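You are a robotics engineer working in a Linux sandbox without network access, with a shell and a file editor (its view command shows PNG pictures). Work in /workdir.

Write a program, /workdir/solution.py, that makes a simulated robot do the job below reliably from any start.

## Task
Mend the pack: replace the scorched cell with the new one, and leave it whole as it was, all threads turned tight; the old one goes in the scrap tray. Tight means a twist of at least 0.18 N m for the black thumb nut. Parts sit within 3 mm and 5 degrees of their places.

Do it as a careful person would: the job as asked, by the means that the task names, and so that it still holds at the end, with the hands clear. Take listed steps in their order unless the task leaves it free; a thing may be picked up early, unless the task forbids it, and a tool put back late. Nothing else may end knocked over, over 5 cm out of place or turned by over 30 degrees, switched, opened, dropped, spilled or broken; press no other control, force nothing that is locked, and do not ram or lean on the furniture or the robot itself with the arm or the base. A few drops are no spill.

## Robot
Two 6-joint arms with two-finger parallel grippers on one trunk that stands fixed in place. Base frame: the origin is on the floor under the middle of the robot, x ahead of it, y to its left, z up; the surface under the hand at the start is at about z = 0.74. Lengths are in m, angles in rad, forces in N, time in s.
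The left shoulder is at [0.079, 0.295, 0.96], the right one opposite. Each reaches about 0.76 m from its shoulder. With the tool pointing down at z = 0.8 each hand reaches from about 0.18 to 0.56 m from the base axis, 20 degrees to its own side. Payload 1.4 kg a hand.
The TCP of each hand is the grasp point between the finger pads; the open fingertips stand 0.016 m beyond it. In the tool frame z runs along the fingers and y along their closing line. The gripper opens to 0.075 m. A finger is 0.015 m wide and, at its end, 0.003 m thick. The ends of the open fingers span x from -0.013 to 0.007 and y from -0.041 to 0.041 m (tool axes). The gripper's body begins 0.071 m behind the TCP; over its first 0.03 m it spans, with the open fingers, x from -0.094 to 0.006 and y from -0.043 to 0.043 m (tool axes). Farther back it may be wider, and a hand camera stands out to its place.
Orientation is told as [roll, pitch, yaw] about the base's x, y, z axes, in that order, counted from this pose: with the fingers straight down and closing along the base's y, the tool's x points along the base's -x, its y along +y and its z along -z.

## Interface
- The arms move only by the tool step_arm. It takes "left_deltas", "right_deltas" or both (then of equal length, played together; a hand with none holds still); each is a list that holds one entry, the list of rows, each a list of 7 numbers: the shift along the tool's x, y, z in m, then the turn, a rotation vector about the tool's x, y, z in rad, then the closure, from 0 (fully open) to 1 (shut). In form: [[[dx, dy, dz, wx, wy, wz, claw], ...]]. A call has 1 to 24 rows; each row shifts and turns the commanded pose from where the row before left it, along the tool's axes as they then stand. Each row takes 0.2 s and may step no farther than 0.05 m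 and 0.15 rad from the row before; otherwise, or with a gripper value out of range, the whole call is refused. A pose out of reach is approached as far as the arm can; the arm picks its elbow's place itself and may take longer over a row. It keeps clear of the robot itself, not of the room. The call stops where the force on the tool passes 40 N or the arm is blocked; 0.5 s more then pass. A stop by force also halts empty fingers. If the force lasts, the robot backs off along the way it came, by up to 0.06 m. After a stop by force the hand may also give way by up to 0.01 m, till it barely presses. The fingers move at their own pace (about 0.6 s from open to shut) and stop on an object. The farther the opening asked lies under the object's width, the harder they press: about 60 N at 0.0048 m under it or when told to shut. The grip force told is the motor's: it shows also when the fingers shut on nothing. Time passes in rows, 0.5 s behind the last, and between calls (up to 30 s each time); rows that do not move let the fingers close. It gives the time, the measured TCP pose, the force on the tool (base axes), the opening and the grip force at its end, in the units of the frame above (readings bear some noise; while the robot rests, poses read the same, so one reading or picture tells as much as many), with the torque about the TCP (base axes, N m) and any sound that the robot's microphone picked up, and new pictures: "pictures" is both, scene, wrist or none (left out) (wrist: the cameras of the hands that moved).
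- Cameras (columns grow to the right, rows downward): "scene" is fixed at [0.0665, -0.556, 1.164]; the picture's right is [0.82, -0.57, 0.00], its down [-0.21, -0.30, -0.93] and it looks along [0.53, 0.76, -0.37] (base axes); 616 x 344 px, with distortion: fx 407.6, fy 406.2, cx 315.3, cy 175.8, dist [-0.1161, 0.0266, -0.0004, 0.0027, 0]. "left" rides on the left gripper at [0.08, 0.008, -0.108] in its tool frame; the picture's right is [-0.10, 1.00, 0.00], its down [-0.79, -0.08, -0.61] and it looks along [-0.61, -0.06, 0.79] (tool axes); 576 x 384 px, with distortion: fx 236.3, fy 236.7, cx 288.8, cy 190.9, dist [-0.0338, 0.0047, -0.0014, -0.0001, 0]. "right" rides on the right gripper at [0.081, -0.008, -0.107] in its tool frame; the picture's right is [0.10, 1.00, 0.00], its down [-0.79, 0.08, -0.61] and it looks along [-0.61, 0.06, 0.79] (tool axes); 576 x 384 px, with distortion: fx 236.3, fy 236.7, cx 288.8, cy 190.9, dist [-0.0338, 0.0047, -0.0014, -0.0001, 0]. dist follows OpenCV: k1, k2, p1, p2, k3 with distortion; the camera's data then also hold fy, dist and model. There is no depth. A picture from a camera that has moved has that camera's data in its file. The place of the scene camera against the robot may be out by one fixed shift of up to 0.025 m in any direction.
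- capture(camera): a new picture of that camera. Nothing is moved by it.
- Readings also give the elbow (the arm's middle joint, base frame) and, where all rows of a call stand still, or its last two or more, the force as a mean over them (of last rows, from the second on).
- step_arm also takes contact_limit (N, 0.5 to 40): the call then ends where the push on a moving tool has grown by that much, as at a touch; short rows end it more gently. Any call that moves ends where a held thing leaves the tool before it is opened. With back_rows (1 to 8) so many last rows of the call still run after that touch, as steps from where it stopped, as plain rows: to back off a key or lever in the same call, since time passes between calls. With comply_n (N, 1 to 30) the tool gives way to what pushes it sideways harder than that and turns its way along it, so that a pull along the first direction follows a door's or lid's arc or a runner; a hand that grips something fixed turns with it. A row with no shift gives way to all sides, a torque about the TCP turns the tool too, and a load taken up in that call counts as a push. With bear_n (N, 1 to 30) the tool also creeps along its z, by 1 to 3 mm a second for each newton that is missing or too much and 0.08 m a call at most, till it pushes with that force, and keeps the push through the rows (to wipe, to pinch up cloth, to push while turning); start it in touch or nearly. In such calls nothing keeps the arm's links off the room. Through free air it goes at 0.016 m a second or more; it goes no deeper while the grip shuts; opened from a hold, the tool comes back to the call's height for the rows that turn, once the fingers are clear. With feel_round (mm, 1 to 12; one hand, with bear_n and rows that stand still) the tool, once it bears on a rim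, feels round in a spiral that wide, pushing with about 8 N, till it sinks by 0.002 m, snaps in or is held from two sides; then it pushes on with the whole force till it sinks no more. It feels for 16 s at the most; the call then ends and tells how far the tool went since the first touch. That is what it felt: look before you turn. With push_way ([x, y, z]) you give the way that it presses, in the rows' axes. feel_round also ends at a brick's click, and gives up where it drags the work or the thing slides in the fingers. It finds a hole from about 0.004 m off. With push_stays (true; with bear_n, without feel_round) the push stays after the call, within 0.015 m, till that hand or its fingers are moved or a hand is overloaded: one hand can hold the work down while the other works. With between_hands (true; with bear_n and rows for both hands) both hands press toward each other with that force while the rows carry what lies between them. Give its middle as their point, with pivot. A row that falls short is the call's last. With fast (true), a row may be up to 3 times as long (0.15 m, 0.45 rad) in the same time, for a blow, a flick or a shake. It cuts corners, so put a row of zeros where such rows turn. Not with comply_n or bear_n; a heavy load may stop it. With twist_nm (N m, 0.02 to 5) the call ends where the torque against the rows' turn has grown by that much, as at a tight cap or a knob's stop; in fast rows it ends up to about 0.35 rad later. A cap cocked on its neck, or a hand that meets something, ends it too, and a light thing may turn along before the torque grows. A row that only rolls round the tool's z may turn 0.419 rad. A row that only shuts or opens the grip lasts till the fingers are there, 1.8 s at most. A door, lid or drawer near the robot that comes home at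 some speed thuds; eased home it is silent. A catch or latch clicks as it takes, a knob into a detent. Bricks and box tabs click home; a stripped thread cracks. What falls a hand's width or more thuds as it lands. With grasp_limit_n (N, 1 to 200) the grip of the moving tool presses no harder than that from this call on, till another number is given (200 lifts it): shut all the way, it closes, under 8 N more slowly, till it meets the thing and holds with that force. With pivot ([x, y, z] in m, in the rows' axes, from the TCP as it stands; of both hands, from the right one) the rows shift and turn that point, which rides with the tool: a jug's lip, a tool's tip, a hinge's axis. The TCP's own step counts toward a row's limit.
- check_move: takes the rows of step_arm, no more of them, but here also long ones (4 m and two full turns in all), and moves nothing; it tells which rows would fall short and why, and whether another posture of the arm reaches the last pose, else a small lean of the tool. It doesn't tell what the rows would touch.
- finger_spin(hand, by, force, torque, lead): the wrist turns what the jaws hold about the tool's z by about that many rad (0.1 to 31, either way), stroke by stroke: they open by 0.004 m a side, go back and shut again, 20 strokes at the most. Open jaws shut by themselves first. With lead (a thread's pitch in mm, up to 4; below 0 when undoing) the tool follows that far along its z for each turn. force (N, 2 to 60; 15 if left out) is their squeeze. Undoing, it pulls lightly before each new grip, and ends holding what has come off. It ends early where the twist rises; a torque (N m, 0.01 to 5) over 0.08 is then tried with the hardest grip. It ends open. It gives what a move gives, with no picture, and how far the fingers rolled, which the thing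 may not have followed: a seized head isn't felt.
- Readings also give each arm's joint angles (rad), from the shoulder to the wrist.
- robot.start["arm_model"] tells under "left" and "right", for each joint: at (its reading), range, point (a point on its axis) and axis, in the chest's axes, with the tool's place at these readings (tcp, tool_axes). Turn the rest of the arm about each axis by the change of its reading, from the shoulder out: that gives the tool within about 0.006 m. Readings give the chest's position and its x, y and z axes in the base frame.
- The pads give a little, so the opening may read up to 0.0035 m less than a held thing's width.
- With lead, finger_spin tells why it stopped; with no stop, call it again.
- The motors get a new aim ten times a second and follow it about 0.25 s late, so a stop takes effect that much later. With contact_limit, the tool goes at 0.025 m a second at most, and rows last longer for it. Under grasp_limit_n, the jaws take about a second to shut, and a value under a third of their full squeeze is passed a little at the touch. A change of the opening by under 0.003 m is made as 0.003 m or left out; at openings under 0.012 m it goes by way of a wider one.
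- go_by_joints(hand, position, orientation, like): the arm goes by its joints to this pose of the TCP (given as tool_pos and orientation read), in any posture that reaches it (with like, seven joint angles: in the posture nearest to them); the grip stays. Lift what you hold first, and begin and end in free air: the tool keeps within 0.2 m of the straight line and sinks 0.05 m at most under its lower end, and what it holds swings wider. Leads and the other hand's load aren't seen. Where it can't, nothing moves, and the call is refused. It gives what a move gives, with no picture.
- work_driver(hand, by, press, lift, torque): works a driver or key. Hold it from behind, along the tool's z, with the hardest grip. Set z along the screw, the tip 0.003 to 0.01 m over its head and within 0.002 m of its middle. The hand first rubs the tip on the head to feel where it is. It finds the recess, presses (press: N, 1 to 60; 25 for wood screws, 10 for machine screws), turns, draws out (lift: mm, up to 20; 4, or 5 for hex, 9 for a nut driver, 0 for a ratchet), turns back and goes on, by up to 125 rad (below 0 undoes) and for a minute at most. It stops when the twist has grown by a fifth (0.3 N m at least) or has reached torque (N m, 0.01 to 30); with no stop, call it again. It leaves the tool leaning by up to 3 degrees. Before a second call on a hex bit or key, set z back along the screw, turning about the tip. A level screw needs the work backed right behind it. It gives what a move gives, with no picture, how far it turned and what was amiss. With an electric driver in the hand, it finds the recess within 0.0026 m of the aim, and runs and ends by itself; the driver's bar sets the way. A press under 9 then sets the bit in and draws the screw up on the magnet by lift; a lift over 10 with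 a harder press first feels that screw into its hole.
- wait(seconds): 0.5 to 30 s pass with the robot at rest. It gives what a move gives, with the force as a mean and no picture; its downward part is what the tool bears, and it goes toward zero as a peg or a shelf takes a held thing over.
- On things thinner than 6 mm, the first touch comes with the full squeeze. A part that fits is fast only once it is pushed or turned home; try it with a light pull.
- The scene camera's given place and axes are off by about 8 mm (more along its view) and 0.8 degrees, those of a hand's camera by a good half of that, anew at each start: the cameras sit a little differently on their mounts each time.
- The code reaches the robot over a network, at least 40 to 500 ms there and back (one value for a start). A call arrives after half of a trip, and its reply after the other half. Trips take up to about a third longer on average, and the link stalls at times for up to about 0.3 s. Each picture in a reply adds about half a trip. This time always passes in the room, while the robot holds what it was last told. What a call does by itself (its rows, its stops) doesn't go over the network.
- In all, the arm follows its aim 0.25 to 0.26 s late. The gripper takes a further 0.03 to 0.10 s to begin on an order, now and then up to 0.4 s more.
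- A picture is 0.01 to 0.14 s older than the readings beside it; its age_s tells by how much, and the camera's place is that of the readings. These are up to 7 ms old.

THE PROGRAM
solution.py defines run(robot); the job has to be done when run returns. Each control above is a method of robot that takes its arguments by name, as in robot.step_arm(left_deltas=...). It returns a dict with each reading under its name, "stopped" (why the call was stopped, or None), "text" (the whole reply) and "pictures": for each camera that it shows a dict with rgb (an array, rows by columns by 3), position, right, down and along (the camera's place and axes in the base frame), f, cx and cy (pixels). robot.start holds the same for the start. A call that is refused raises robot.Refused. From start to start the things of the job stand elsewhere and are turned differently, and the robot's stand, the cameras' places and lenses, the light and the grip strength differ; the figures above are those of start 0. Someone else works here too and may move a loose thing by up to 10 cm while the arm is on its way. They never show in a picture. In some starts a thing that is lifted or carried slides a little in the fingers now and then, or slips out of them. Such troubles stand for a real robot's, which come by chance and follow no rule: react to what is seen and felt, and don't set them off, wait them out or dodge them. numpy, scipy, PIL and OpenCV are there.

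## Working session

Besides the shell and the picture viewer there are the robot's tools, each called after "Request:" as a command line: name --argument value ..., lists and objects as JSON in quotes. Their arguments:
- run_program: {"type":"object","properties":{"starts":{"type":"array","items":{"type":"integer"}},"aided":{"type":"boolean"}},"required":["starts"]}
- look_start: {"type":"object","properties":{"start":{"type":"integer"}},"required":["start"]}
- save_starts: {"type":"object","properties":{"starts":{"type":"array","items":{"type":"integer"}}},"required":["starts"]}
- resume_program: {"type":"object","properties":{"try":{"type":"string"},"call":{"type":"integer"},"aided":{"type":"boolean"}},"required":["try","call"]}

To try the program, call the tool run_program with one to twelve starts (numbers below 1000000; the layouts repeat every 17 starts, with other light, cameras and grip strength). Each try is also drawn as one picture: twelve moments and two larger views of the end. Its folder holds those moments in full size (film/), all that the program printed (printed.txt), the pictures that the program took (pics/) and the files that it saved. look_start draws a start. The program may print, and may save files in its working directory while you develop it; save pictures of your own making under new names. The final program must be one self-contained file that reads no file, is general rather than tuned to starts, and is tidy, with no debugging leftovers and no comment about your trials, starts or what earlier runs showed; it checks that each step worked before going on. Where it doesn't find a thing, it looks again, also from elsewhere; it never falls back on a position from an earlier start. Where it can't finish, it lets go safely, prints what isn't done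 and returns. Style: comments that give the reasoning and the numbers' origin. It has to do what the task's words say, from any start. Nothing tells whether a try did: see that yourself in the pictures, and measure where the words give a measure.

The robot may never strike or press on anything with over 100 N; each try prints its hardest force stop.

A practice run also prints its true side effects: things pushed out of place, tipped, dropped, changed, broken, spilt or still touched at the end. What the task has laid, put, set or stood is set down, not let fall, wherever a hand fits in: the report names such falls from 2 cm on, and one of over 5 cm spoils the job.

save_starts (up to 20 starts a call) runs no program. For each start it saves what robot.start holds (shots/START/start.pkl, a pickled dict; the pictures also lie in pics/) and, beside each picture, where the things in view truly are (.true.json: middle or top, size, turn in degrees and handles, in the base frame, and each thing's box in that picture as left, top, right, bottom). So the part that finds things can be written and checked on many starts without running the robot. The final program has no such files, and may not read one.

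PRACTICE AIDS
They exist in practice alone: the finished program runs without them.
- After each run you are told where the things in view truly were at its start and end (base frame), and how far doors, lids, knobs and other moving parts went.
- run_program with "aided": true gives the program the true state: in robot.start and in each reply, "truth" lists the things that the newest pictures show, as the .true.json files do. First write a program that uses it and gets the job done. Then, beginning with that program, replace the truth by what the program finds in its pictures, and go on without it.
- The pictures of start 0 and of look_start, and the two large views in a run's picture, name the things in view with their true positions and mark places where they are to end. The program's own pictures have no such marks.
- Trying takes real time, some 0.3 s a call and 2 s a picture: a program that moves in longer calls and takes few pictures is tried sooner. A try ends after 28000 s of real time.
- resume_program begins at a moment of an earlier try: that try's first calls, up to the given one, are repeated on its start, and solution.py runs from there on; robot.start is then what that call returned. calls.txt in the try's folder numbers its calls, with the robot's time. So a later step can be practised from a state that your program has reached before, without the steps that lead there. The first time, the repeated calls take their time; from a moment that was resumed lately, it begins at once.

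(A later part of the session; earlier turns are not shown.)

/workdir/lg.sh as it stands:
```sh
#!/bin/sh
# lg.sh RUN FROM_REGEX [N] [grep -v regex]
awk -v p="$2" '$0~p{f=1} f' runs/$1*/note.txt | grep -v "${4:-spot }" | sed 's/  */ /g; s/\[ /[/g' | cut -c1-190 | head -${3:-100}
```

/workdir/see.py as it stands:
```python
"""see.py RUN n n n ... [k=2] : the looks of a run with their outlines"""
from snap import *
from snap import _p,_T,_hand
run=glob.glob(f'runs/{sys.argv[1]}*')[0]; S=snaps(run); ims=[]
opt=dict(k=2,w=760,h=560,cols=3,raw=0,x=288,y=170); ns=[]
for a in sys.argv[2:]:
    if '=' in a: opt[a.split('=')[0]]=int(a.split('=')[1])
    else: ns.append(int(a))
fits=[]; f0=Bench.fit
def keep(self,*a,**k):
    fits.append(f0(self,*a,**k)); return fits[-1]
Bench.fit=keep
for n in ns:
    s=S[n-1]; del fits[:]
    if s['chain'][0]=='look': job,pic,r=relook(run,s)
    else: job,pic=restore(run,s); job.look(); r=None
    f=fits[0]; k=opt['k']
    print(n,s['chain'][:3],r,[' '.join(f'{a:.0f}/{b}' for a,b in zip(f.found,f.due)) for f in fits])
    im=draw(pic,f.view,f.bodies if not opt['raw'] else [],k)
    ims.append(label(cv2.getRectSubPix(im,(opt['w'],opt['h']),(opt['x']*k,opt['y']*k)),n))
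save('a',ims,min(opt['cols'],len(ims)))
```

Request:
run_program --starts '[35,19,21]' --aided true

```text
start 35: the program ran to its end; ended at 1533 s after 779 calls; force stops 0; side effects: none; picture: runs/022_start35/film.png
truly, at the start (base frame, m): green cell middle [0.49, 0.16, 0.784], turned -90.0 degrees; green cell middle [0.49, 0.13, 0.784], turned -90.0 degrees; green cell middle [0.49, 0.1, 0.784], turned -90.0 degrees; new cell middle [0.45, 0.266, 0.772], turned 69.0 degrees; green cell middle [0.49, 0.04, 0.784], turned -90.0 degrees; pack cover middle [0.49, 0.1, 0.824], turned -90.0 degrees; black thumb nut middle [0.49, 0.187, 0.844], turned -90.0 degrees; black thumb nut middle [0.49, 0.013, 0.844], turned -90.0 degrees; scorched cell middle [0.49, 0.07, 0.784], turned -90.0 degrees; scrap top [0.49, -0.17, 0.744], turned -90.0 degrees; scrap tray middle [0.49, -0.17, 0.757], turned -90.0 degrees; five-cell pack base middle [0.49, 0.1, 0.797], turned -90.0 degrees
truly, at the end (base frame, m): green cell middle [0.49, 0.161, 0.784], turned -90.0 degrees; green cell middle [0.49, 0.131, 0.784], turned -90.0 degrees; green cell middle [0.49, 0.101, 0.784], turned -90.0 degrees; new cell middle [0.49, 0.071, 0.784], turned -11.0 degrees; green cell middle [0.49, 0.041, 0.784], turned -90.0 degrees; pack cover middle [0.49, 0.101, 0.824], turned -90.0 degrees; black thumb nut middle [0.49, 0.187, 0.844], turned -106.0 degrees; black thumb nut middle [0.49, 0.013, 0.844], turned -85.0 degrees; scorched cell middle [0.492, -0.169, 0.776], turned -167.0 degrees; scrap top [0.49, -0.17, 0.744], turned -90.0 degrees
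While trying to put in the new cell: the new cell slipped out of the fingers.
While trying to put in the new cell: the place for the new cell isn't free.
Stopped, as the right nut isn't in its place. Not done: check the pack.

start 19: the program ran to its end; ended at 795 s after 376 calls; force stops 0; side effects: none; picture: runs/022_start19/film.png
truly, at the start (base frame, m): green cell middle [0.54, 0.16, 0.784], turned -90.0 degrees; green cell middle [0.54, 0.13, 0.784], turned -90.0 degrees; green cell middle [0.54, 0.1, 0.784], turned -90.0 degrees; new cell middle [0.629, 0.187, 0.772], turned -91.0 degrees; green cell middle [0.54, 0.04, 0.784], turned -90.0 degrees; pack cover middle [0.54, 0.1, 0.824], turned -90.0 degrees; black thumb nut middle [0.54, 0.187, 0.844], turned -90.0 degrees; black thumb nut middle [0.54, 0.013, 0.844], turned -90.0 degrees; scorched cell middle [0.54, 0.07, 0.784], turned -90.0 degrees; scrap top [0.54, -0.17, 0.744], turned -90.0 degrees; five-cell pack base middle [0.54, 0.1, 0.797], turned -90.0 degrees; scrap tray middle [0.54, -0.17, 0.757], turned -90.0 degrees
truly, at the end (base frame, m): green cell middle [0.54, 0.16, 0.784], turned -90.0 degrees; green cell middle [0.54, 0.13, 0.784], turned -90.0 degrees; new cell middle [0.629, 0.187, 0.772], turned -91.0 degrees; green cell middle [0.54, 0.04, 0.784], turned -90.0 degrees; contact strip middle [0.421, 0.15, 0.747], turned -70.0 degrees; pack cover middle [0.37, 0.101, 0.752], turned -70.0 degrees; black thumb nut middle [0.438, -0.05, 0.748], turned -71.0 degrees; scrap top [0.54, -0.17, 0.744], turned -90.0 degrees
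While trying to put the scorched cell in the tray: the scorched cell isn't where it was.
Stopped, as the scorched cell is nowhere to be seen. Not done: put the scorched cell in the tray; put in the new cell; put in the contact strip; put in the cover; screw on the right nut; screw on the left nut; check the pack.

start 21: the program ran to its end; ended at 2243 s after 1281 calls; force stops 1, the hardest at 42 N; side effects: wr tub tipped; wr tub was pushed out of place; picture: runs/022_start21/film.png
truly, at the start (base frame, m): green cell middle [0.49, 0.11, 0.784], turned -90.0 degrees; green cell middle [0.49, 0.08, 0.784], turned -90.0 degrees; green cell middle [0.49, 0.05, 0.784], turned -90.0 degrees; new cell middle [0.395, 0.258, 0.772], turned -83.0 degrees; green cell middle [0.49, -0.01, 0.784], turned -90.0 degrees; pack cover middle [0.49, 0.05, 0.824], turned -90.0 degrees; black thumb nut middle [0.49, 0.137, 0.844], turned -90.0 degrees; black thumb nut middle [0.49, -0.037, 0.844], turned -90.0 degrees; scorched cell middle [0.49, 0.02, 0.784], turned -90.0 degrees; scrap top [0.49, -0.22, 0.744], turned -90.0 degrees; scrap tray middle [0.49, -0.22, 0.757], turned -90.0 degrees; five-cell pack base middle [0.49, 0.05, 0.797], turned -90.0 degrees
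truly, at the end (base frame, m): green cell middle [0.396, 0.155, 0.762], turned -108.0 degrees; green cell middle [0.387, 0.128, 0.762], turned -108.0 degrees; green cell middle [0.378, 0.1, 0.762], turned -108.0 degrees; new cell middle [0.368, 0.072, 0.762], turned -108.0 degrees; green cell middle [0.359, 0.042, 0.762], turned -108.0 degrees; pack cover middle [0.341, 0.112, 0.764], turned -108.0 degrees; black thumb nut middle [0.345, 0.202, 0.764], turned 79.0 degrees; black thumb nut middle [0.294, 0.035, 0.764], turned -110.0 degrees; scorched cell middle [0.489, -0.22, 0.776], turned -165.0 degrees; scrap top [0.49, -0.22, 0.744], turned -90.0 degrees
While trying to put in the new cell: the new cell isn't where it was.
While trying to screw on the left nut: the left nut is off its stud.
While trying to screw on the left nut: the left nut doesn't go in.
While trying to screw on the left nut: the left nut doesn't go in.
While trying to screw on the left nut: the left nut doesn't go in.
While trying to screw on the left nut: the left nut doesn't go in.
While trying to screw on the left nut: the left nut doesn't go in.
While trying to screw on the left nut: the left nut doesn't go in.
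While trying to screw on the left nut: the left nut doesn't go in.
Stopped, as it went wrong eight times. Not done: screw on the left nut; check the pack.
While taking the hands away: the left arm was stopped: stopped in row 3 (left hand): the force on the tool passed its limit at 42 N (the readings are from after the stop); the commanded pose is now the measured one.
While taking the hands away: the left nut isn't where it was.
```

```bash
cd /workdir && ./lg.sh 022_start21 'persist.screw on the right' 400 'spot \| fit ' | grep -v 'best_goal\|-> \[' | head -150
```

```text
1020.4 c478 persist(screw on the right nut, outer, right nut)
1020.4 c478 screw_on(right nut)
1020.4 c478 start_nut(right nut)
1020.4 c478 fetch(right nut, Goals(1))
1020.4 c478 pick(right nut, <0.0 0.0 13.5 yaw 120 tilt 40 roll 0>)
1025.3 c479 . l 15 <-102.0 -151.1 83.1 yaw -1 tilt 40 roll 0> lag [0.2 0.2 -2.2] w 67.9 F [1.6 -2.7 0.8] Tz -0.01
1027.2 c480 . l 1 <-101.7 -151.2 82.3 yaw -0 tilt 40 roll -0> lag [0.4 -0.1 -2.1] w 47.9 F [-1. 2.3 -1.7] Tz 0.06
1028.3 c481 look#102 left <-101.4 -151.6 82.5 yaw -1 tilt 40 roll -0> right nut True [-102.9 -151.4 0.2 | -0.1 0.1 -120.1]
1030.3 c482 . l 3 <-102.6 -151.3 43.3 yaw -0 tilt 40 roll -0> lag [0.4 -0.1 1.5] w 47.9 F [-0.3 0.3 1.1] Tz -0.01
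1031.5 c483 look#103 left <-102.2 -151.6 43.8 yaw -0 tilt 40 roll -0> right nut True [-103.1 -151.7 0.1 | 0.1 -0.0 -120.1]
1033.2 c484 . l 2 <-102.5 -150.5 13.8 yaw -0 tilt 40 roll -0> lag [0.9 0.9 0.4] w 47.9 F [0.5 0.2 1.8] Tz -0.01
1034.3 c485 look#104 left <-102.9 -151.0 14.0 yaw -0 tilt 40 roll -0> right nut True [-103.7 -151.7 -0.2 | 0.1 -0.0 -120.1]
1035.9 c486 . l 1 <-103.1 -150.8 13.3 yaw -0 tilt 40 roll -0> lag [0.6 0.9 -0.1] w 47.9 F [-1.7 3. 2.2] Tz -0.03
1037.0 c487 . l 1 <-103.0 -153.2 13.2 yaw -0 tilt 40 roll 0> lag [0.7 -1.7 0. ] w 47.9 F [-1.9 3. 0.8] Tz -0.04
1038.1 c488 . l 1 <-102.6 -152.7 13.6 yaw 0 tilt 40 roll 0> lag [1.1 -1.1 0.4] w 47.9 F [-2.4 4.6 0. ] Tz -0.04
1039.2 c489 . l 1 <-103.2 -149.0 11.2 yaw 0 tilt 40 roll 0> lag [0.4 2.6 -2. ] w 47.9 F [3.5 -5.2 -3. ] Tz 0.02
1041.4 c490 . l 1 <-103.9 -150.8 11.8 yaw -0 tilt 40 roll 0> lag [-0.3 0.8 -1.4] w 26.9 F [0.9 0.2 -0.1] Tz 0.02
1042.7 c491 . l 2 <-104.6 -150.3 16.6 yaw -0 tilt 40 roll 0> lag [-0.7 0.5 -2.7] w 26.9 F [1.8 -3.1 -2.4] Tz -0.01
1044.1 c492 . l 2 <-105.2 -148.9 24.0 yaw -0 tilt 40 roll 0> lag [-1.3 1.9 -2.8] w 26.9 F [1. -0.9 -2.4] Tz -0.03
1045.2 c493 look#105 left <-105.7 -149.3 23.6 yaw -0 tilt 40 roll 0> HELD [-105.1 -149.4 12.8 | 0.6 -0.4 -120.1] slid [-0.1 0.4 1.2 | 0.7 0.2 0.0]
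1045.2 c493 insert(right nut, [0.0 -87.0 101.8 | -0.0 -0.0 -120.0])
1048.7 c494 . l 9 <-45.5 -85.5 121.6 yaw 1 tilt 39 roll 1> lag [-0.6 0.7 -1.2] w 26.9 F [2.9 -5.2 -0.6] Tz 0.06
1049.8 c495 look#106 left <-44.8 -84.7 121.2 yaw 1 tilt 39 roll 1> HELD [-44.5 -84.6 110.2 | -0.6 1.0 -119.3] slid [-0.2 0.3 1.0 | 0.1 0.1 0.0]
1052.0 c496 . l 2 <-1.6 -87.5 127.8 yaw -0 tilt 40 roll 0> lag [-0.7 0. 0.4] w 26.9 F [-4. 3.3 0.5] Tz 0.03
1053.1 c497 look#107 left <-1.9 -88.0 128.1 yaw -0 tilt 40 roll 0> HELD [-1.3 -88.0 117.0 | 0.2 0.1 -120.2] slid [-0.2 0.3 1.0 | 0.1 0.2 -0.0]
1055.2 c498 . l 2 <-1.1 -85.7 122.6 yaw -0 tilt 40 roll -0> lag [-0.6 1.2 0.3] w 26.9 F [-0.7 -0.9 0.7] Tz -0.01
1056.5 c499 look#108 left <-1.3 -86.3 122.3 yaw -0 tilt 40 roll 0> HELD [-0.8 -86.3 111.2 | 0.0 0.1 -120.1] slid [-0.2 0.3 1.0 | 0.1 0.2 -0.0]
1058.6 c500 . l 2 <-1.8 -85.3 116.9 yaw -0 tilt 40 roll 0> lag [-1.2 1.4 0.1] w 26.9 F [0.1 0.1 2. ] Tz 0.0
1059.7 c501 . l 1 <-0.2 -87.6 116.7 yaw -0 tilt 40 roll -0> lag [0.2 -0.7 -0.2] w 26.9 F [-1.6 3.1 0.4] Tz -0.01
1060.8 c502 . l 1 <0.2 -87.1 116.8 yaw -0 tilt 40 roll -0> lag [0.7 -0.2 -0.1] w 26.9 F [0. 0.9 1.2] Tz 0.01
1062.0 c503 . l 1 <0.6 -87.7 117.1 yaw -0 tilt 40 roll 0> lag [1.1 -0.7 0.2] w 26.9 F [-3.8 3.4 0.5] Tz -0.03
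1063.1 c504 . l 1 <-1.0 -86.7 115.8 yaw -0 tilt 39 roll 0> lag [-0.5 0.2 -1. ] w 26.9 F [2.2 -1.7 1.7] Tz -0.04
1063.1 c504 lower([0.0 -87.0 101.8 | -0.0 -0.0 -120.0], array(7,))
1064.2 c505 . l 1 <-1.4 -87.6 114.9 yaw 0 tilt 39 roll 0> lag [-0.9 -0.7 -0.4] w 26.9 F [1.2 -1.9 1.2] Tz 0.01
1065.3 c506 . l 1 <-1.5 -87.1 112.8 yaw 0 tilt 39 roll 0> lag [-1. -0.1 -0.9] w 26.9 F [-0.1 -0.2 1. ] Tz 0.02
1066.5 c507 . l 1 <-1.0 -86.2 112.9 yaw 0 tilt 40 roll 0> lag [-0.5 0.7 0.5] w 26.9 F [2.5 -3.9 3.2] Tz 0.06
1067.6 c508 . l 1 <-1.0 -86.5 112.2 yaw 0 tilt 40 roll 0> lag [-0.5 0.4 1.3] w 26.9 F [-4. 2.3 3.8] Tz 0.03
1068.8 c509 . l 1 <-1.2 -86.9 112.0 yaw -0 tilt 40 roll 0> lag [-0.7 0.1 2.6] w 26.9 F [-4.3 3.6 5. ] Tz 0.01
1068.8 c509 -> False
1069.9 c510 look#109 left <-1.2 -87.1 112.4 yaw -0 tilt 40 roll 0> HELD [-0.1 -87.2 101.3 | 0.5 -0.6 -120.0] slid [0.0 -0.0 0.0 | 0.0 0.0 0.0]
1069.9 c510 -> None cpu 2.6
1074.2 c511 . l 13 <-6.9 -79.3 102.3 yaw -104 tilt 38 roll -2> lag [-7.3 5.7 -8.4] w 26.9 F [-2.6 -0.3 -3.6] Tz 0.07
1075.5 c512 . l 1 <1.1 -85.6 111.8 yaw -105 tilt 39 roll 0> lag [0.5 -0.3 0.5] w 47.9 F [2.6 -2.4 0.7] Tz 0.0
1075.5 c512 nut_height(right nut)
1076.7 c513 look#110 left <-0.7 -86.2 111.1 yaw -105 tilt 39 roll 0> right nut True [0.4 -87.1 101.4 | -0.1 0.2 0.0]
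1076.7 c513 -> 0.1014
1076.7 c513 -> None cpu 4.9
1076.7 c513 plan_strokes(right nut)
1076.7 c513 -> Strokes(right tilt 25 -55..120)
1076.7 c513 use(right)
1082.9 c514 . l 22 <-294.5 417.7 260.0 yaw 44 tilt 3 roll -0> lag [1.7 -2.2 -1.1] w 47.9 F [2.9 3.5 1. ] Tz -0.08
1087.0 c515 . r 16 <-3.2 -87.2 140.1 yaw -55 tilt 25 roll 1> lag [-3.3 -0.3 2.9] w 46.2 F [-7.2 -5.5 -2.1] Tz 0.04
1088.1 c516 look#111 right <-4.3 -85.3 140.8 yaw -55 tilt 25 roll 1>
1091.7 c517 . r 11 <1.1 -89.3 136.6 yaw 32 tilt 25 roll -1> lag [0.4 -1. -0.4] w 46.2 F [2.6 1.4 0.7] Tz -0.06
1092.8 c518 look#112 right <-0.8 -89.5 135.9 yaw 32 tilt 25 roll -0>
1096.4 c519 . r 11 <2.5 -86.3 140.0 yaw 120 tilt 25 roll -0> lag [1.4 1.2 2.3] w 46.2 F [-5.3 -2.5 -1. ] Tz -0.02
1097.5 c520 look#113 right <2.3 -85.9 140.4 yaw 120 tilt 25 roll -0>
1099.5 c521 . r 1 <1.2 -86.7 138.8 yaw 120 tilt 25 roll -0> lag [-0.2 0.5 0.2] w 49.0 F [7.4 3.4 0.7] Tz 0.02
1100.8 c522 . r 2 <-1.4 -88.5 112.3 yaw 120 tilt 25 roll 1> lag [-1.6 -1.6 -2.9] w 49.0 F [7.1 3.3 -0.1] Tz -0.03
1100.8 c522 nut_height(right nut)
1101.9 c523 look#114 right <-2.1 -88.9 111.3 yaw 120 tilt 25 roll 1> right nut True [-0.2 -87.3 101.5 | 0.2 0.1 0.0]
1101.9 c523 -> 0.1015
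1103.5 c524 . r 1 <1.2 -86.6 115.9 yaw 120 tilt 25 roll -0> lag [1. 0.3 0.7] w 49.0 F [-1.7 -1.6 -1.7] Tz -0.06
1104.6 c525 . r 1 <0.1 -86.4 115.3 yaw 120 tilt 25 roll -0> lag [-0.1 0.5 0.1] w 49.0 F [7.5 2.6 0. ] Tz 0.0
1107.0 c526 . r 1 <0.3 -87.7 117.7 yaw 120 tilt 25 roll -0> lag [0.1 -0.8 2.4] w 26.2 F [6.5 2.5 4. ] Tz 0.07
1112.2 c527 . r 21 <-1.0 -86.1 116.7 yaw -55 tilt 25 roll 0> lag [-1.4 1. 2.1] w 26.2 F [-6.5 -6.7 -0.2] Tz 0.08
1118.1 c528 . r 24 <1.4 -85.4 118.2 yaw 120 tilt 25 roll -1> lag [1.3 1.5 3.7] w 48.3 F [-6.6 -2.3 -0.8] Tz -0.03
1119.2 c529 . r 1 <-1.0 -88.0 113.2 yaw 120 tilt 25 roll 0> lag [-1. -1. -1.4] w 48.3 F [6.4 1.7 0.5] Tz 0.0
1120.3 c530 . r 1 <0.5 -86.7 115.6 yaw 120 tilt 25 roll -0> lag [0.4 0.2 1.1] w 48.3 F [-5.5 -2.5 -1. ] Tz 0.0
1121.4 c531 . r 1 <-1.3 -88.0 113.1 yaw 120 tilt 25 roll 0> lag [-1.2 -1. -1.5] w 48.3 F [4.9 2.7 0.9] Tz -0.03
1122.5 c532 . r 1 <0.6 -86.9 115.7 yaw 120 tilt 25 roll -0> lag [0.6 0. 1.2] w 48.3 F [-5. -2.5 -0.5] Tz 0.02
1124.8 c533 . r 1 <-0.3 -86.2 115.0 yaw 120 tilt 25 roll -0> lag [-0.3 0.7 0.5] w 26.2 F [1.5 0.3 0.2] Tz -0.04
1130.0 c534 . r 21 <-0.0 -87.2 114.8 yaw -55 tilt 25 roll -0> lag [0. -0.2 0.7] w 26.2 F [-8.7 -6.9 -0.7] Tz 0.05
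1136.0 c535 . r 24 <2.3 -86.6 115.7 yaw 120 tilt 25 roll -0> lag [2.3 0.3 1.7] w 48.3 F [-6.7 -3.2 -0.8] Tz -0.07
1137.1 c536 . r 1 <1.1 -86.8 115.0 yaw 120 tilt 25 roll -0> lag [1.1 0.2 1. ] w 48.3 F [-6.7 -2.8 -1.2] Tz 0.0
1138.2 c537 . r 1 <-0.9 -88.4 111.5 yaw 120 tilt 25 roll 1> lag [-0.8 -1.3 -2.7] w 48.3 F [8.9 3.4 0.4] Tz -0.07
1139.3 c538 . r 1 <-1.9 -86.2 112.4 yaw 120 tilt 25 roll 0> lag [-1.9 0.9 -1.7] w 48.3 F [7.2 3. 0.5] Tz 0.02
1140.4 c539 . r 1 <0.5 -87.3 114.4 yaw 120 tilt 25 roll -0> lag [0.5 -0.3 0.4] w 48.3 F [-1.5 -0.7 -1.4] Tz 0.02
1142.7 c540 . r 1 <0.3 -87.2 113.7 yaw 120 tilt 25 roll -0> lag [0.2 -0.2 -0.3] w 26.6 F [-0.5 -0.4 1. ] Tz 0.01
1147.8 c541 . r 21 <-0.5 -86.1 114.2 yaw -55 tilt 24 roll -0> lag [-0.4 0.8 0.7] w 26.6 F [-7.5 -6.3 -0.7] Tz 0.06
1153.7 c542 . r 24 <2.4 -87.1 116.5 yaw 120 tilt 25 roll -1> lag [2.3 -0.1 3.1] w 47.6 F [-7.3 -3.5 -1.3] Tz -0.08
1154.8 c543 . r 1 <0.9 -86.8 114.0 yaw 120 tilt 25 roll -0> lag [0.9 0.2 0.5] w 47.6 F [0.5 0.8 2. ] Tz -0.03
1155.9 c544 . r 1 <-0.1 -87.7 113.7 yaw 120 tilt 25 roll 0> lag [-0.1 -0.7 0.1] w 47.6 F [-5. -2. -0.8] Tz -0.02
1158.1 c545 . r 1 <-1.3 -86.9 110.8 yaw 120 tilt 25 roll 0> lag [-1.2 0.2 -2.8] w 26.9 F [-8.2 -4.2 0.7] Tz 0.01
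1163.2 c546 . r 21 <-0.7 -87.1 110.5 yaw -54 tilt 25 roll -0> lag [-0.7 -0.1 -2.6] w 26.9 F [-5.8 -5.9 0.3] Tz 0.04
1169.2 c547 . r 24 <0.5 -88.5 113.8 yaw 120 tilt 25 roll 0> lag [0.5 -1.5 0.7] w 47.9 F [-6.8 -2.6 -0.4] Tz -0.05
1169.2 c547 nut_height(right nut)
1170.2 c548 look#115 right <0.4 -87.2 113.9 yaw 120 tilt 25 roll -0> right nut True [-0.4 -87.4 99.5 | 0.2 0.0 0.0]
1170.2 c548 -> 0.0995
1172.4 c549 . r 1 <-1.1 -87.1 111.4 yaw 121 tilt 25 roll 0> lag [-0.8 -1.2 -1.8] w 26.9 F [-7.7 -2.6 0.5] Tz 0.0
1177.5 c550 . r 21 <-0.4 -87.4 110.8 yaw -55 tilt 24 roll -0> lag [-0.9 0.4 -1.8] w 26.9 F [-6.4 -6.2 0.1] Tz 0.03
1183.5 c551 . r 24 <2.3 -88.0 113.2 yaw 120 tilt 25 roll 0> lag [2.3 -1. 0.6] w 47.9 F [-7.4 -3.2 -0.4] Tz -0.07
1184.6 c552 . r 1 <-0.6 -88.6 109.1 yaw 120 tilt 25 roll 1> lag [-0.5 -1.5 -3.6] w 47.9 F [6. 2.5 0.5] Tz -0.01
1185.7 c553 . r 1 <-0.8 -88.3 111.1 yaw 120 tilt 25 roll 0> lag [-0.7 -1.3 -1.5] w 47.9 F [3.3 0.5 0.1] Tz -0.02
1186.8 c554 . r 1 <-0.8 -87.3 113.0 yaw 120 tilt 25 roll -0> lag [-0.7 -0.3 0.4] w 47.9 F [2.2 0.8 -1.4] Tz 0.05
1189.2 c555 . r 1 <-0.3 -87.4 116.1 yaw 120 tilt 25 roll -0> lag [-0.3 -0.5 3.6] w 26.9 F [-3.9 -0.8 1. ] Tz 0.02
1194.3 c556 . r 21 <-0.8 -86.5 115.9 yaw -55 tilt 25 roll 0> lag [-0.8 0.4 3.9] w 26.9 F [-7.3 -5.8 -0.7] Tz 0.07
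1200.3 c557 . r 24 <0.1 -87.6 116.3 yaw 120 tilt 25 roll -1> lag [-0.1 -0.7 4.4] w 47.9 F [-7.9 -3.8 -0.1] Tz -0.05
1201.4 c558 . r 1 <1.9 -86.3 113.5 yaw 120 tilt 25 roll -0> lag [1.8 0.6 1.5] w 47.9 F [-5.2 -2.2 -0.1] Tz -0.05
1202.5 c559 . r 1 <-1.4 -87.8 109.9 yaw 120 tilt 25 roll 0> lag [-1.4 -0.8 -2.3] w 47.9 F [3.9 2.4 1. ] Tz -0.01
1203.6 c560 . r 1 <0.4 -87.3 112.4 yaw 120 tilt 25 roll -0> lag [0.4 -0.3 0.4] w 47.9 F [-7.1 -3. -0.8] Tz -0.06
1205.8 c561 . r 1 <-0.2 -86.3 111.3 yaw 120 tilt 25 roll 0> lag [-0.2 0.7 -0.8] w 26.6 F [-7.2 -3.1 -0.4] Tz -0.02
1211.0 c562 . r 21 <-0.1 -87.0 111.2 yaw -55 tilt 24 roll -0> lag [-0.1 -0.1 -0.4] w 26.6 F [-2.9 -3.9 0. ] Tz 0.06
1217.0 c563 . r 24 <1.5 -86.8 113.2 yaw 120 tilt 25 roll -0> lag [1.4 0.2 1.6] w 48.6 F [2.6 0.8 1.1] Tz -0.01
1218.1 c564 . r 1 <-1.5 -88.6 109.3 yaw 120 tilt 25 roll 1> lag [-1.4 -1.6 -2.5] w 48.6 F [4.6 1.4 0. ] Tz 0.0
1219.2 c565 . r 1 <-0.5 -86.1 111.7 yaw 120 tilt 25 roll 0> lag [-0.5 0.9 0. ] w 48.6 F [2.2 1.2 0.3] Tz -0.07
1220.3 c566 . r 1 <-0.7 -88.2 109.4 yaw 120 tilt 25 roll 0> lag [-0.7 -1.2 -2.3] w 48.6 F [5.5 3.9 -0.8] Tz -0.01
1221.4 c567 . r 1 <1.8 -86.3 114.0 yaw 120 tilt 25 roll -0> lag [1.7 0.6 2.4] w 48.6 F [-7.1 -3.9 -0.8] Tz 0.04
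1223.8 c568 . r 1 <0.5 -87.0 114.9 yaw 120 tilt 25 roll -0> lag [0.5 0. 3.2] w 26.2 F [-7.3 -3.5 1.4] Tz 0.01
1229.0 c569 . r 21 <0.6 -87.7 113.9 yaw -55 tilt 25 roll -0> lag [0.6 -0.8 2.8] w 26.2 F [-6.2 -5. -0.2] Tz 0.07
1234.9 c570 . r 24 <3.1 -86.7 114.1 yaw 120 tilt 25 roll -1> lag [3. 0.2 3.1] w 48.3 F [-8. -3.2 -1.1] Tz -0.04
1234.9 c570 nut_height(right nut)
1236.0 c571 look#116 right <2.6 -86.1 114.3 yaw 120 tilt 25 roll -1> right nut True [-0.2 -87.3 97.7 | 0.1 0.0 0.0]
1236.0 c571 -> 0.0977
1237.6 c572 . r 1 <1.2 -87.4 112.0 yaw 120 tilt 25 roll -0> lag [1.2 -0.4 0.9] w 48.3 F [1.6 1.1 1.1] Tz -0.01
1238.7 c573 . r 1 <-2.3 -89.3 107.8 yaw 120 tilt 25 roll 1> lag [-2.3 -2.2 -3.5] w 48.3 F [7.2 3.8 -0.1] Tz -0.03
1239.9 c574 . r 1 <0.8 -86.6 111.1 yaw 120 tilt 25 roll -0> lag [0.7 0.5 0.1] w 48.3 F [-0.5 -0.7 -2. ] Tz -0.04
1242.3 c575 . r 1 <0.3 -87.1 111.4 yaw 120 tilt 25 roll -0> lag [0.2 -0. 0.3] w 26.6 F [-7. -2.1 0.5] Tz 0.02
1247.4 c576 . r 21 <-0.5 -86.1 110.9 yaw -55 tilt 25 roll -0> lag [-0.8 1.2 0.3] w 26.6 F [-6.7 -6.5 0.3] Tz 0.04
1253.4 c577 . r 24 <2.9 -85.5 113.2 yaw 120 tilt 25 roll -1> lag [2.8 1.5 2.7] w 47.6 F [-1.2 -0.4 0.1] Tz -0.03
1254.5 c578 . r 1 <-1.3 -88.1 108.1 yaw 120 tilt 25 roll 0> lag [-1.2 -1.1 -2.6] w 47.6 F [6.3 3.6 -0.1] Tz -0.04
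1255.6 c579 . r 1 <1.6 -86.3 112.9 yaw 120 tilt 25 roll -0> lag [1.6 0.6 2.3] w 47.6 F [-5.7 -2.9 -1.3] Tz 0.01
1256.7 c580 . r 1 <-0.9 -86.5 110.3 yaw 120 tilt 25 roll 0> lag [-0.8 0.5 -0.4] w 47.6 F [3. 2.4 0.1] Tz 0.02
1257.8 c581 . r 1 <-0.4 -87.3 110.2 yaw 120 tilt 25 roll 0> lag [-0.3 -0.3 -0.5] w 47.6 F [2.6 2.1 0.9] Tz -0.01
1260.1 c582 . r 1 <-0.1 -87.3 108.5 yaw 120 tilt 25 roll 0> lag [-0. -0.3 -2.2] w 26.9 F [6. 3.8 -0.2] Tz -0.01
1265.2 c583 . r 21 <-0.7 -86.0 109.5 yaw -55 tilt 24 roll -0> lag [-0.7 1. -0.7] w 26.9 F [-7.2 -6.7 -3.7] Tz 0.06
1271.2 c584 . r 24 <1.1 -87.5 111.4 yaw 120 tilt 25 roll -0> lag [1.1 -0.6 1.3] w 47.6 F [0.6 1.6 0.8] Tz -0.05
1272.3 c585 . r 1 <0.4 -86.9 110.4 yaw 120 tilt 25 roll -0> lag [0.4 0.1 0.3] w 47.6 F [1. -0.2 0.5] Tz -0.01
1274.5 c586 . r 1 <-0.7 -86.6 108.8 yaw 120 tilt 25 roll 0> lag [-0.6 0.4 -1.4] w 26.9 F [5.8 3.2 2.4] Tz -0.05
1279.8 c587 . r 21 <-0.4 -87.1 108.5 yaw -55 tilt 24 roll -0> lag [-0.3 -0.1 -1.1] w 26.9 F [3.5 3.2 1.6] Tz 0.06
1285.9 c588 . r 24 <0.8 -88.1 108.9 yaw 120 tilt 25 roll 0> lag [0.9 -1.1 -0.8] w 47.9 F [-4.4 -1.3 -0.5] Tz -0.04
1287.0 c589 . r 1 <0.9 -87.4 108.5 yaw 120 tilt 25 roll -0> lag [1. -0.4 -1.2] w 47.9 F [-3.2 -1.9 -0.4] Tz -0.02
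1288.1 c590 . r 1 <-0.5 -87.8 107.3 yaw 120 tilt 25 roll 0> lag [-0.4 -0.8 -2.4] w 47.9 F [3.5 1.9 0.6] Tz -0.01
1289.2 c591 . r 1 <-1.1 -86.3 109.4 yaw 120 tilt 25 roll -0> lag [-1.1 0.7 -0.3] w 47.9 F [-1.9 -1.6 -2.5] Tz 0.02
1290.3 c592 . r 1 <0.5 -86.6 112.3 yaw 120 tilt 25 roll -0> lag [0.5 0.3 2.7] w 47.9 F [-5.3 -2.7 -0.7] Tz 0.01
1292.7 c593 . r 1 <-0.7 -87.1 110.1 yaw 120 tilt 25 roll -0> lag [-0.7 -0.2 0.5] w 26.9 F [7.9 3.1 0.5] Tz 0.02
1298.5 c594 STOP stopped in row 20 (right hand): the torque grew by the amount asked; the commanded pose is now the measured one
1298.5 c594 . r 21 <-0.9 -86.7 109.7 yaw -37 tilt 24 roll -0> lag [0. 0. 0.] w 26.2 F [5.9 6. 3.2] Tz -0.19
1298.5 c594 is_tight(right nut, Strokes(right tilt 25 -55..120))
1300.2 c595 . r 4 <-1.5 -86.7 109.5 yaw -38 tilt 24 roll -0> lag [-1.6 0.3 0. ] w 26.2 F [-4.9 -4.8 0.4] Tz 0.22
1302.0 c596 . r 4 <-1.6 -86.8 109.8 yaw -42 tilt 25 roll -0> lag [-1.7 0.1 0.3] w 26.2 F [-4.4 -5.8 -0.1] Tz 0.29
1303.7 c597 . r 4 <-1.6 -87.1 109.8 yaw -45 tilt 25 roll -1> lag [-1.7 -0.1 0.4] w 26.2 F [3.8 2. 1.8] Tz 0.32
1305.4 c598 . r 4 <-1.6 -87.1 109.7 yaw -49 tilt 25 roll -1> lag [-1.6 -0.1 0.1] w 26.2 F [-5.5 -5.8 -0.8] Tz 0.35
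1307.2 c599 . r 4 <-1.6 -86.9 110.0 yaw -53 tilt 25 roll -1> lag [-1.7 0.1 0.4] w 26.2 F [5.1 4.2 4. ] Tz 0.39
1307.2 c599 -> True
1308.6 c600 . r 1 <-0.4 -86.9 110.3 yaw -55 tilt 25 roll -0> lag [-0.4 0.1 0.8] w 48.3 F [1.3 1.2 -0.8] Tz 0.05
1308.6 c600 nut_height(right nut)
1309.7 c601 look#117 right <-0.3 -87.2 109.6 yaw -55 tilt 25 roll -0> right nut True [-0.6 -87.5 96.2 | -0.1 -0.2 -0.0]
1309.7 c601 -> 0.0962
1309.7 c601 -> None cpu 8.2
```

View /workdir/runs/022_start21/film.png

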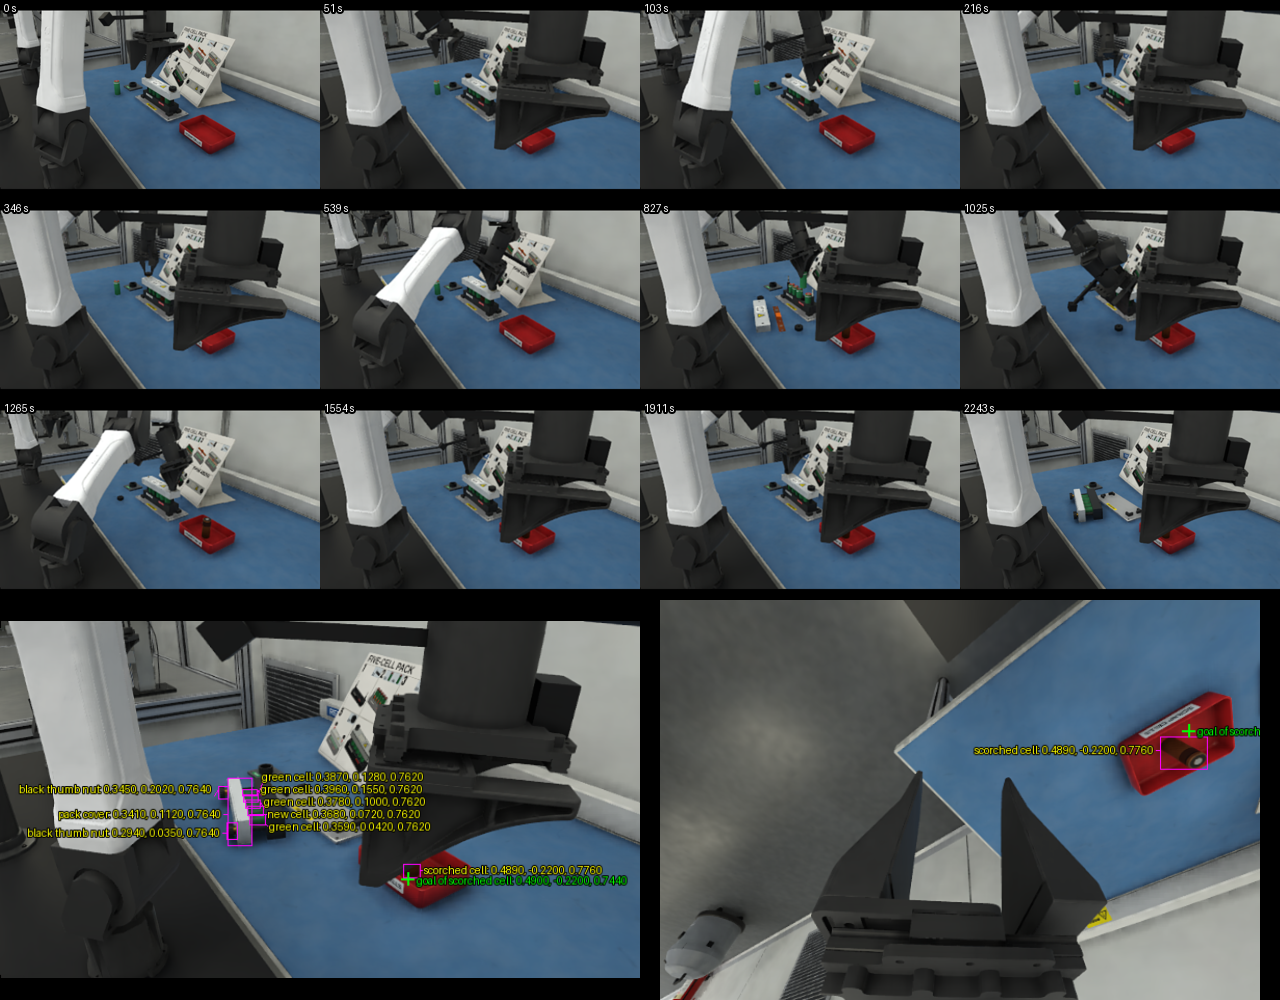

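```bash
cd /workdir && ./lg.sh 022_start21 'insert.left nut' 75 'spot \|best_goal\|-> \['
```

```text
1337.8 c617 insert(left nut, [0.0 87.0 101.8 | 0.0 0.0 -75.0])
1341.0 c618 . l 9 <-42.4 86.5 127.1 yaw -1 tilt 25 roll -0> lag [2.5 -0.5 1. ] w 26.6 F [-4. 2.4 0.3] Tz -0.05
1342.1 c619 fit 346/444 34/41 212/323 view [-0.2 0. -0.2] [0. -0.2 0.2]
1342.1 c619 look#122 left <-41.9 87.1 127.3 yaw -0 tilt 25 roll -0> HELD [-41.7 87.0 113.2 | -0.5 0.1 -75.4] slid [0.0 0.2 0.2 | -0.3 0.1 0.0]
1344.0 c620 . l 2 <-0.5 85.5 130.9 yaw -0 tilt 25 roll 0> lag [-0.1 -1.1 0.8] w 26.6 F [-6. 1.9 0. ] Tz 0.07
1345.0 c621 fit 396/561 31/38 221/297 view [1.1 0.1 0.4] [0.1 0.2 -0.1]
1345.0 c621 look#123 left <-0.7 84.0 131.3 yaw -0 tilt 25 roll 0> HELD [-0.4 84.0 117.3 | 0.4 -0.4 -75.2] slid [0.0 0.2 0.2 | 0.1 0.0 -0.0]
1346.9 c622 . l 2 <-0.5 87.3 126.4 yaw 0 tilt 25 roll 0> lag [-0.4 -0. 1.1] w 26.6 F [0. -0.4 2.6] Tz -0.01
1348.0 c623 fit 409/568 27/41 234/312 view [0.6 0.1 0.1] [0.1 0. 0. ]
1348.0 c623 fit 409/568 29/42 234/312 view [0.6 0.1 0.1] [0.1 0. 0. ]
1348.0 c623 fit 409/568 30/43 234/312 view [0.6 0.1 0.1] [0.1 0. 0. ]
1348.0 c623 look#124 left <-0.6 86.8 126.5 yaw 0 tilt 25 roll 0> HELD [-0.4 86.8 112.5 | 0.3 -0.0 -75.0] slid [0.0 0.2 0.2 | 0.1 0.0 0.0]
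1350.2 c624 . l 2 <-1.7 86.9 122.0 yaw 0 tilt 25 roll 0> lag [-1.6 -0.2 2.3] w 26.6 F [-0.1 -0.6 0.9] Tz 0.03
1351.3 c625 . l 1 <0.4 87.5 119.9 yaw 0 tilt 25 roll 0> lag [0.5 0.2 0.2] w 26.6 F [-4.6 2. 0.1] Tz 0.0
1352.4 c626 . l 1 <0.3 87.3 119.8 yaw 0 tilt 25 roll 0> lag [0.4 0.2 0.1] w 26.6 F [-3.5 2. 0.2] Tz 0.03
1352.4 c626 lower([0.0 87.0 101.8 | 0.0 0.0 -75.0], array(7,))
1353.5 c627 . l 1 <0.1 87.6 119.3 yaw -0 tilt 25 roll 0> lag [0.2 0.6 1.1] w 26.6 F [0.5 -0.1 1.4] Tz 0.03
1354.6 c628 . l 1 <-0.5 86.7 118.6 yaw -0 tilt 25 roll 0> lag [-0.4 -0.5 1.8] w 26.6 F [1.6 -0.9 5.2] Tz 0.01
1355.7 c629 . l 1 <-0.6 87.0 118.1 yaw -0 tilt 25 roll 0> lag [-0.5 -0. 2.8] w 26.6 F [2.2 -0.9 6.2] Tz 0.03
1356.8 c630 . l 1 <-1.4 86.8 115.8 yaw -0 tilt 25 roll 0> lag [-1.2 -0.3 2. ] w 26.6 F [2.3 -1.3 5.4] Tz 0.01
1357.9 c631 . l 1 <-1.0 87.3 115.3 yaw -0 tilt 25 roll 0> lag [-0.9 0.2 3. ] w 26.6 F [-4.4 1.9 6.8] Tz 0.02
1359.1 c632 . l 1 <-1.0 86.9 115.7 yaw -0 tilt 25 roll 0> lag [-0.9 -0.1 1.7] w 26.6 F [-5.7 1.3 3.1] Tz -0.02
1359.1 c632 -> False
1360.2 c633 fit 420/571 27/40 263/336 view [0.2 -0.3 0.1] [0.1 -0. 0.1]
1360.2 c633 look#125 left <-0.8 86.8 116.2 yaw -0 tilt 25 roll -0> HELD [-0.7 86.8 102.1 | 0.0 -0.2 -75.1] slid [-0.0 0.1 0.2 | 0.1 0.0 -0.0]
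1364.6 c634 . l 15 <-1.3 86.6 115.6 yaw -124 tilt 25 roll -0> lag [-1.2 -1. 1.7] w 26.6 F [-1.7 -0.1 0.9] Tz 0.07
1365.9 c635 . l 1 <-0.1 86.6 115.1 yaw -124 tilt 25 roll -0> lag [0. -1. 1.2] w 48.6 F [-6. 1.1 -0.9] Tz 0.01
1365.9 c635 nut_height(left nut)
1367.0 c636 fit 143/193 59/61 162/214 view [0.1 -0.4 1.7] [-0.2 -0.3 -0.1]
1367.0 c636 look#126 left <1.5 87.5 115.7 yaw -124 tilt 25 roll 0> left nut True [-0.0 86.9 102.2 | -0.0 0.0 0.0]
1367.0 c636 -> 0.1022
1367.0 c636 -> None cpu 3.9
1367.0 c636 plan_strokes(left nut)
1367.0 c636 -> Strokes(left tilt 25 -110..70)
1369.8 c637 . l 5 <-0.3 87.4 133.9 yaw -110 tilt 25 roll -0> lag [0.6 0.3 -2.8] w 48.6 F [6.6 -1.1 1.6] Tz -0.05
1370.9 c638 fit 180/256 160/196 view [-0.3 0.4 -0.9] [0.1 0.1 -0. ]
1370.9 c638 look#127 left <-0.9 86.4 133.2 yaw -110 tilt 25 roll -0>
1374.8 c639 . l 13 <0.2 87.2 138.7 yaw -20 tilt 25 roll -0> lag [0.2 0.5 0.7] w 48.6 F [4.6 -0.8 -0.1] Tz -0.06
1376.0 c640 fit 372/495 218/290 view [-0.5 0.3 0.1] [-0. -0.1 0.1]
1376.0 c640 look#128 left <0.2 88.0 138.3 yaw -20 tilt 25 roll -0>
1379.8 c641 . l 12 <0.4 84.3 137.7 yaw 70 tilt 25 roll -0> lag [0.6 -1.8 0.1] w 48.6 F [0.8 -0.2 0.8] Tz -0.02
1380.9 c642 fit 280/376 36/36 view [1.6 -0.8 -1.9] [-0. -0.3 0.5]
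1380.9 c642 look#129 left <2.1 85.6 137.4 yaw 70 tilt 25 roll -1>
1382.5 c643 . l 1 <2.0 85.5 137.3 yaw 70 tilt 25 roll -1> lag [0.5 -1. -0.2] w 48.6 F [-0.9 0.9 -0.1] Tz -0.03
1383.8 c644 . l 2 <-0.7 88.3 117.3 yaw 70 tilt 25 roll -0> lag [-0.1 1.3 2.3] w 48.6 F [-0.8 0.9 -0.1] Tz 0.02
1383.8 c644 nut_height(left nut)
1384.9 c645 fit 58/146 52/54 34/34 view [0.8 0.2 0.6] [0. 0.1 0.2]
1384.9 c645 look#130 left <-0.4 87.6 116.7 yaw 70 tilt 25 roll -0> left nut True [-0.4 87.3 101.8 | -0.1 -0.0 0.0]
1384.9 c645 -> 0.1018
1386.5 c646 . l 1 <-0.2 87.7 115.5 yaw 70 tilt 25 roll 0> lag [0.1 0.7 0.5] w 48.6 F [-4.6 1.8 -0.7] Tz 0.01
1388.7 c647 . l 1 <-0.2 88.3 114.7 yaw 70 tilt 25 roll 0> lag [0.3 1.2 -0.2] w 26.9 F [-1.6 1.4 0. ] Tz 0.0
1394.0 c648 . l 22 <0.6 87.6 113.6 yaw -110 tilt 24 roll -0> lag [0.8 1.2 -0.9] w 26.9 F [-5.8 1.9 0.9] Tz 0.05
1401.1 c650 . l 25 <1.2 87.2 114.5 yaw 70 tilt 25 roll -0> lag [1.3 0.2 -0.1] w 47.9 F [-5.6 2.8 -0.2] Tz -0.04
1402.2 c651 . l 1 <0.3 87.3 114.4 yaw 70 tilt 25 roll 0> lag [0.4 0.2 -0.1] w 47.9 F [-4.3 3.4 -0.2] Tz -0.03
1404.6 c652 . l 1 <-1.1 87.9 113.9 yaw 70 tilt 25 roll 1> lag [-1. 0.8 -0.5] w 26.9 F [2.8 -1.2 2.1] Tz 0.0
1409.9 c653 . l 22 <-0.5 85.9 113.8 yaw -109 tilt 25 roll -0> lag [-0.4 -1. -0.2] w 26.9 F [-3.3 -0.2 -0.5] Tz 0.05
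1417.0 c655 . l 25 <1.2 87.6 115.4 yaw 70 tilt 25 roll -0> lag [1.2 0.6 1.4] w 47.9 F [-5.2 3.7 -1.1] Tz -0.04
1418.1 c656 . l 1 <1.1 87.5 114.3 yaw 70 tilt 25 roll -0> lag [1.1 0.5 0.3] w 47.9 F [-1.4 0.6 0.6] Tz -0.02
1419.2 c657 . l 1 <-1.0 87.8 112.5 yaw 70 tilt 25 roll 0> lag [-0.9 0.7 -1.4] w 47.9 F [2.8 -1. 0.4] Tz -0.06
1420.3 c658 . l 1 <0.3 86.9 114.1 yaw 70 tilt 25 roll 0> lag [0.4 -0.1 0.1] w 47.9 F [-3.9 3.1 0. ] Tz -0.04
1422.5 c659 . l 1 <-1.1 88.1 113.8 yaw 70 tilt 25 roll 0> lag [-1. 1. -0.2] w 26.9 F [5.4 -2.3 3.3] Tz 0.04
1427.9 c660 . l 22 <-0.5 86.4 113.1 yaw -110 tilt 25 roll -0> lag [-0.5 -0.6 -0.4] w 26.9 F [-3.6 1. 0.5] Tz 0.08
1434.9 c662 . l 25 <0.9 86.1 113.8 yaw 70 tilt 25 roll -0> lag [0.9 -0.9 0.3] w 47.9 F [1.3 -0.2 0.6] Tz -0.04
1436.0 c663 . l 1 <-0.2 87.2 112.5 yaw 70 tilt 25 roll 0> lag [-0.2 0.2 -1. ] w 47.9 F [2.8 -1.8 -0.2] Tz -0.02
1437.1 c664 . l 1 <-0.3 87.2 112.5 yaw 70 tilt 25 roll 0> lag [-0.3 0.2 -1. ] w 47.9 F [3.6 -1.1 0.1] Tz -0.03
1438.3 c665 . l 1 <0.4 86.3 114.0 yaw 70 tilt 25 roll -0> lag [0.4 -0.7 0.5] w 47.9 F [-2.6 2. 0.3] Tz -0.01
1440.6 c666 . l 1 <-1.0 87.7 114.3 yaw 70 tilt 25 roll 0> lag [-0.9 0.6 0.8] w 26.9 F [4.1 -2.3 1.8] Tz 0.06
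1445.9 c667 . l 22 <-0.2 86.7 113.7 yaw -109 tilt 25 roll 0> lag [-0.2 -0.3 0.7] w 26.9 F [-7.1 0.3 -2.4] Tz 0.09
1453.0 c669 . l 25 <0.5 86.4 114.0 yaw 70 tilt 25 roll -0> lag [0.6 -0.6 1. ] w 47.9 F [-6. 3. 0.4] Tz -0.03
1453.0 c669 nut_height(left nut)
1454.1 c670 fit 84/158 7/54 18/34 view [-0.9 0.3 -0.1] [-0. -0.1 -0.3]
1454.1 c670 fit 84/184 18/34 view [-0.9 0.4 -0.1] [-0. -0.1 -0.3]
1454.1 c670 look#131 left <-0.2 86.5 113.7 yaw 70 tilt 25 roll 0> left nut False [0.0 87.0 99.5 | 0.0 0.0 0.0]
1454.1 c670 !! nut_height: Mishap the left nut is off its stud
1454.1 c670 !! screw_on: Mishap the left nut is off its stud
```

```bash
cd /workdir && export OMP_NUM_THREADS=1 OPENBLAS_NUM_THREADS=1 && python3 see.py 022_start21 124 130 131 132 k=2 w=640 h=480 cols=2 y=150; ./lg.sh 022_start21 'screw_on: Mishap the left nut is off' 22 'best_goal\|-> \[\| \. '
```

```text
124 ['look', '_looked', 'insert'] False ['409/568 27/41 234/312', '409/568 29/42 234/312', '409/568 30/43 234/312']
130 ['look', '_looked', 'nut_height'] True ['58/146 52/54 34/34']
131 ['look', '_looked', 'nut_height'] False ['84/158 7/54 18/34', '84/184 18/34']
132 ['look', '_looked', 'find'] False ['84/183 18/34']
1454.1 c670 !! screw_on: Mishap the left nut is off its stud
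1455.8 c671 find(left nut)
1458.0 c673 fit 84/183 18/34 view [-0.3 -0. -0.4] [0. -0.1 -0.1]
1458.0 c673 look#132 left <0.5 86.0 114.0 yaw 70 tilt 25 roll 0>
1458.0 c673 spot left nut 0.41 [-3.3 86.7 99.0 | 0.2 0.0 -0.0] cpu 1.4
1458.0 c673 screw_on(left nut)
1458.0 c673 start_nut(left nut)
1458.0 c673 fetch(left nut, Goals(1))
1458.0 c673 pick(left nut, <0.0 0.0 13.5 yaw -0 tilt 25 roll 0>)
1466.0 c676 fit 376/524 65/65 192/271 view [1. 0.5 0. ] [0. 0.1 0. ]
1466.0 c676 look#133 left <-2.6 84.0 139.4 yaw 1 tilt 25 roll 1> left nut True [-0.6 87.4 99.8 | -0.1 -0.0 -0.0]
1468.7 c678 fit 395/521 64/64 209/267 view [0.3 0.3 0.1] [-0. 0. -0.]
1468.7 c678 look#134 left <-2.0 87.4 140.1 yaw 0 tilt 25 roll 0> left nut True [-0.6 87.2 99.8 | 0.0 -0.1 -0.0]
1471.5 c680 fit 395/565 50/62 253/329 view [0.3 -0.2 -0.2] [0.1 -0. 0.1]
1471.5 c680 look#135 left <-0.7 88.5 116.8 yaw 0 tilt 25 roll 0> left nut True [-0.7 87.4 99.6 | -0.0 -0.0 -0.0]
1482.5 c688 fit 251/543 28/41 245/362 view [0.6 1.4 0.3] [-0.3 0.1 -0.1]
1482.5 c688 look#136 left <-6.5 85.3 118.7 yaw -1 tilt 23 roll 0> HELD [-7.0 85.3 105.3 | 0.2 1.2 -0.4] slid [-0.2 -0.1 -0.3 | -0.0 -0.4 0.0]
1482.5 c688 insert(left nut, [0.0 87.0 101.8 | 0.0 0.0 0.0])
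1485.8 c690 fit 77/519 17/41 333/372 view [-0.6 0.3 -1.3] [0.1 -0.3 0. ]
1485.8 c690 fit 77/519 40/46 333/372 view [-0.6 0.3 -1.3] [0.1 -0.3 0. ]
1485.8 c690 look#137 left <-22.9 83.3 125.0 yaw 0 tilt 28 roll -1> HELD [-21.4 83.1 111.8 | -0.4 -11.0 0.5] slid [-0.0 0.0 0.0 | 0.0 0.0 0.0]
1489.3 c692 fit 94/464 24/48 255/323 view [0.8 0.4 0.4] [-0.2 0.2 0.1]
```

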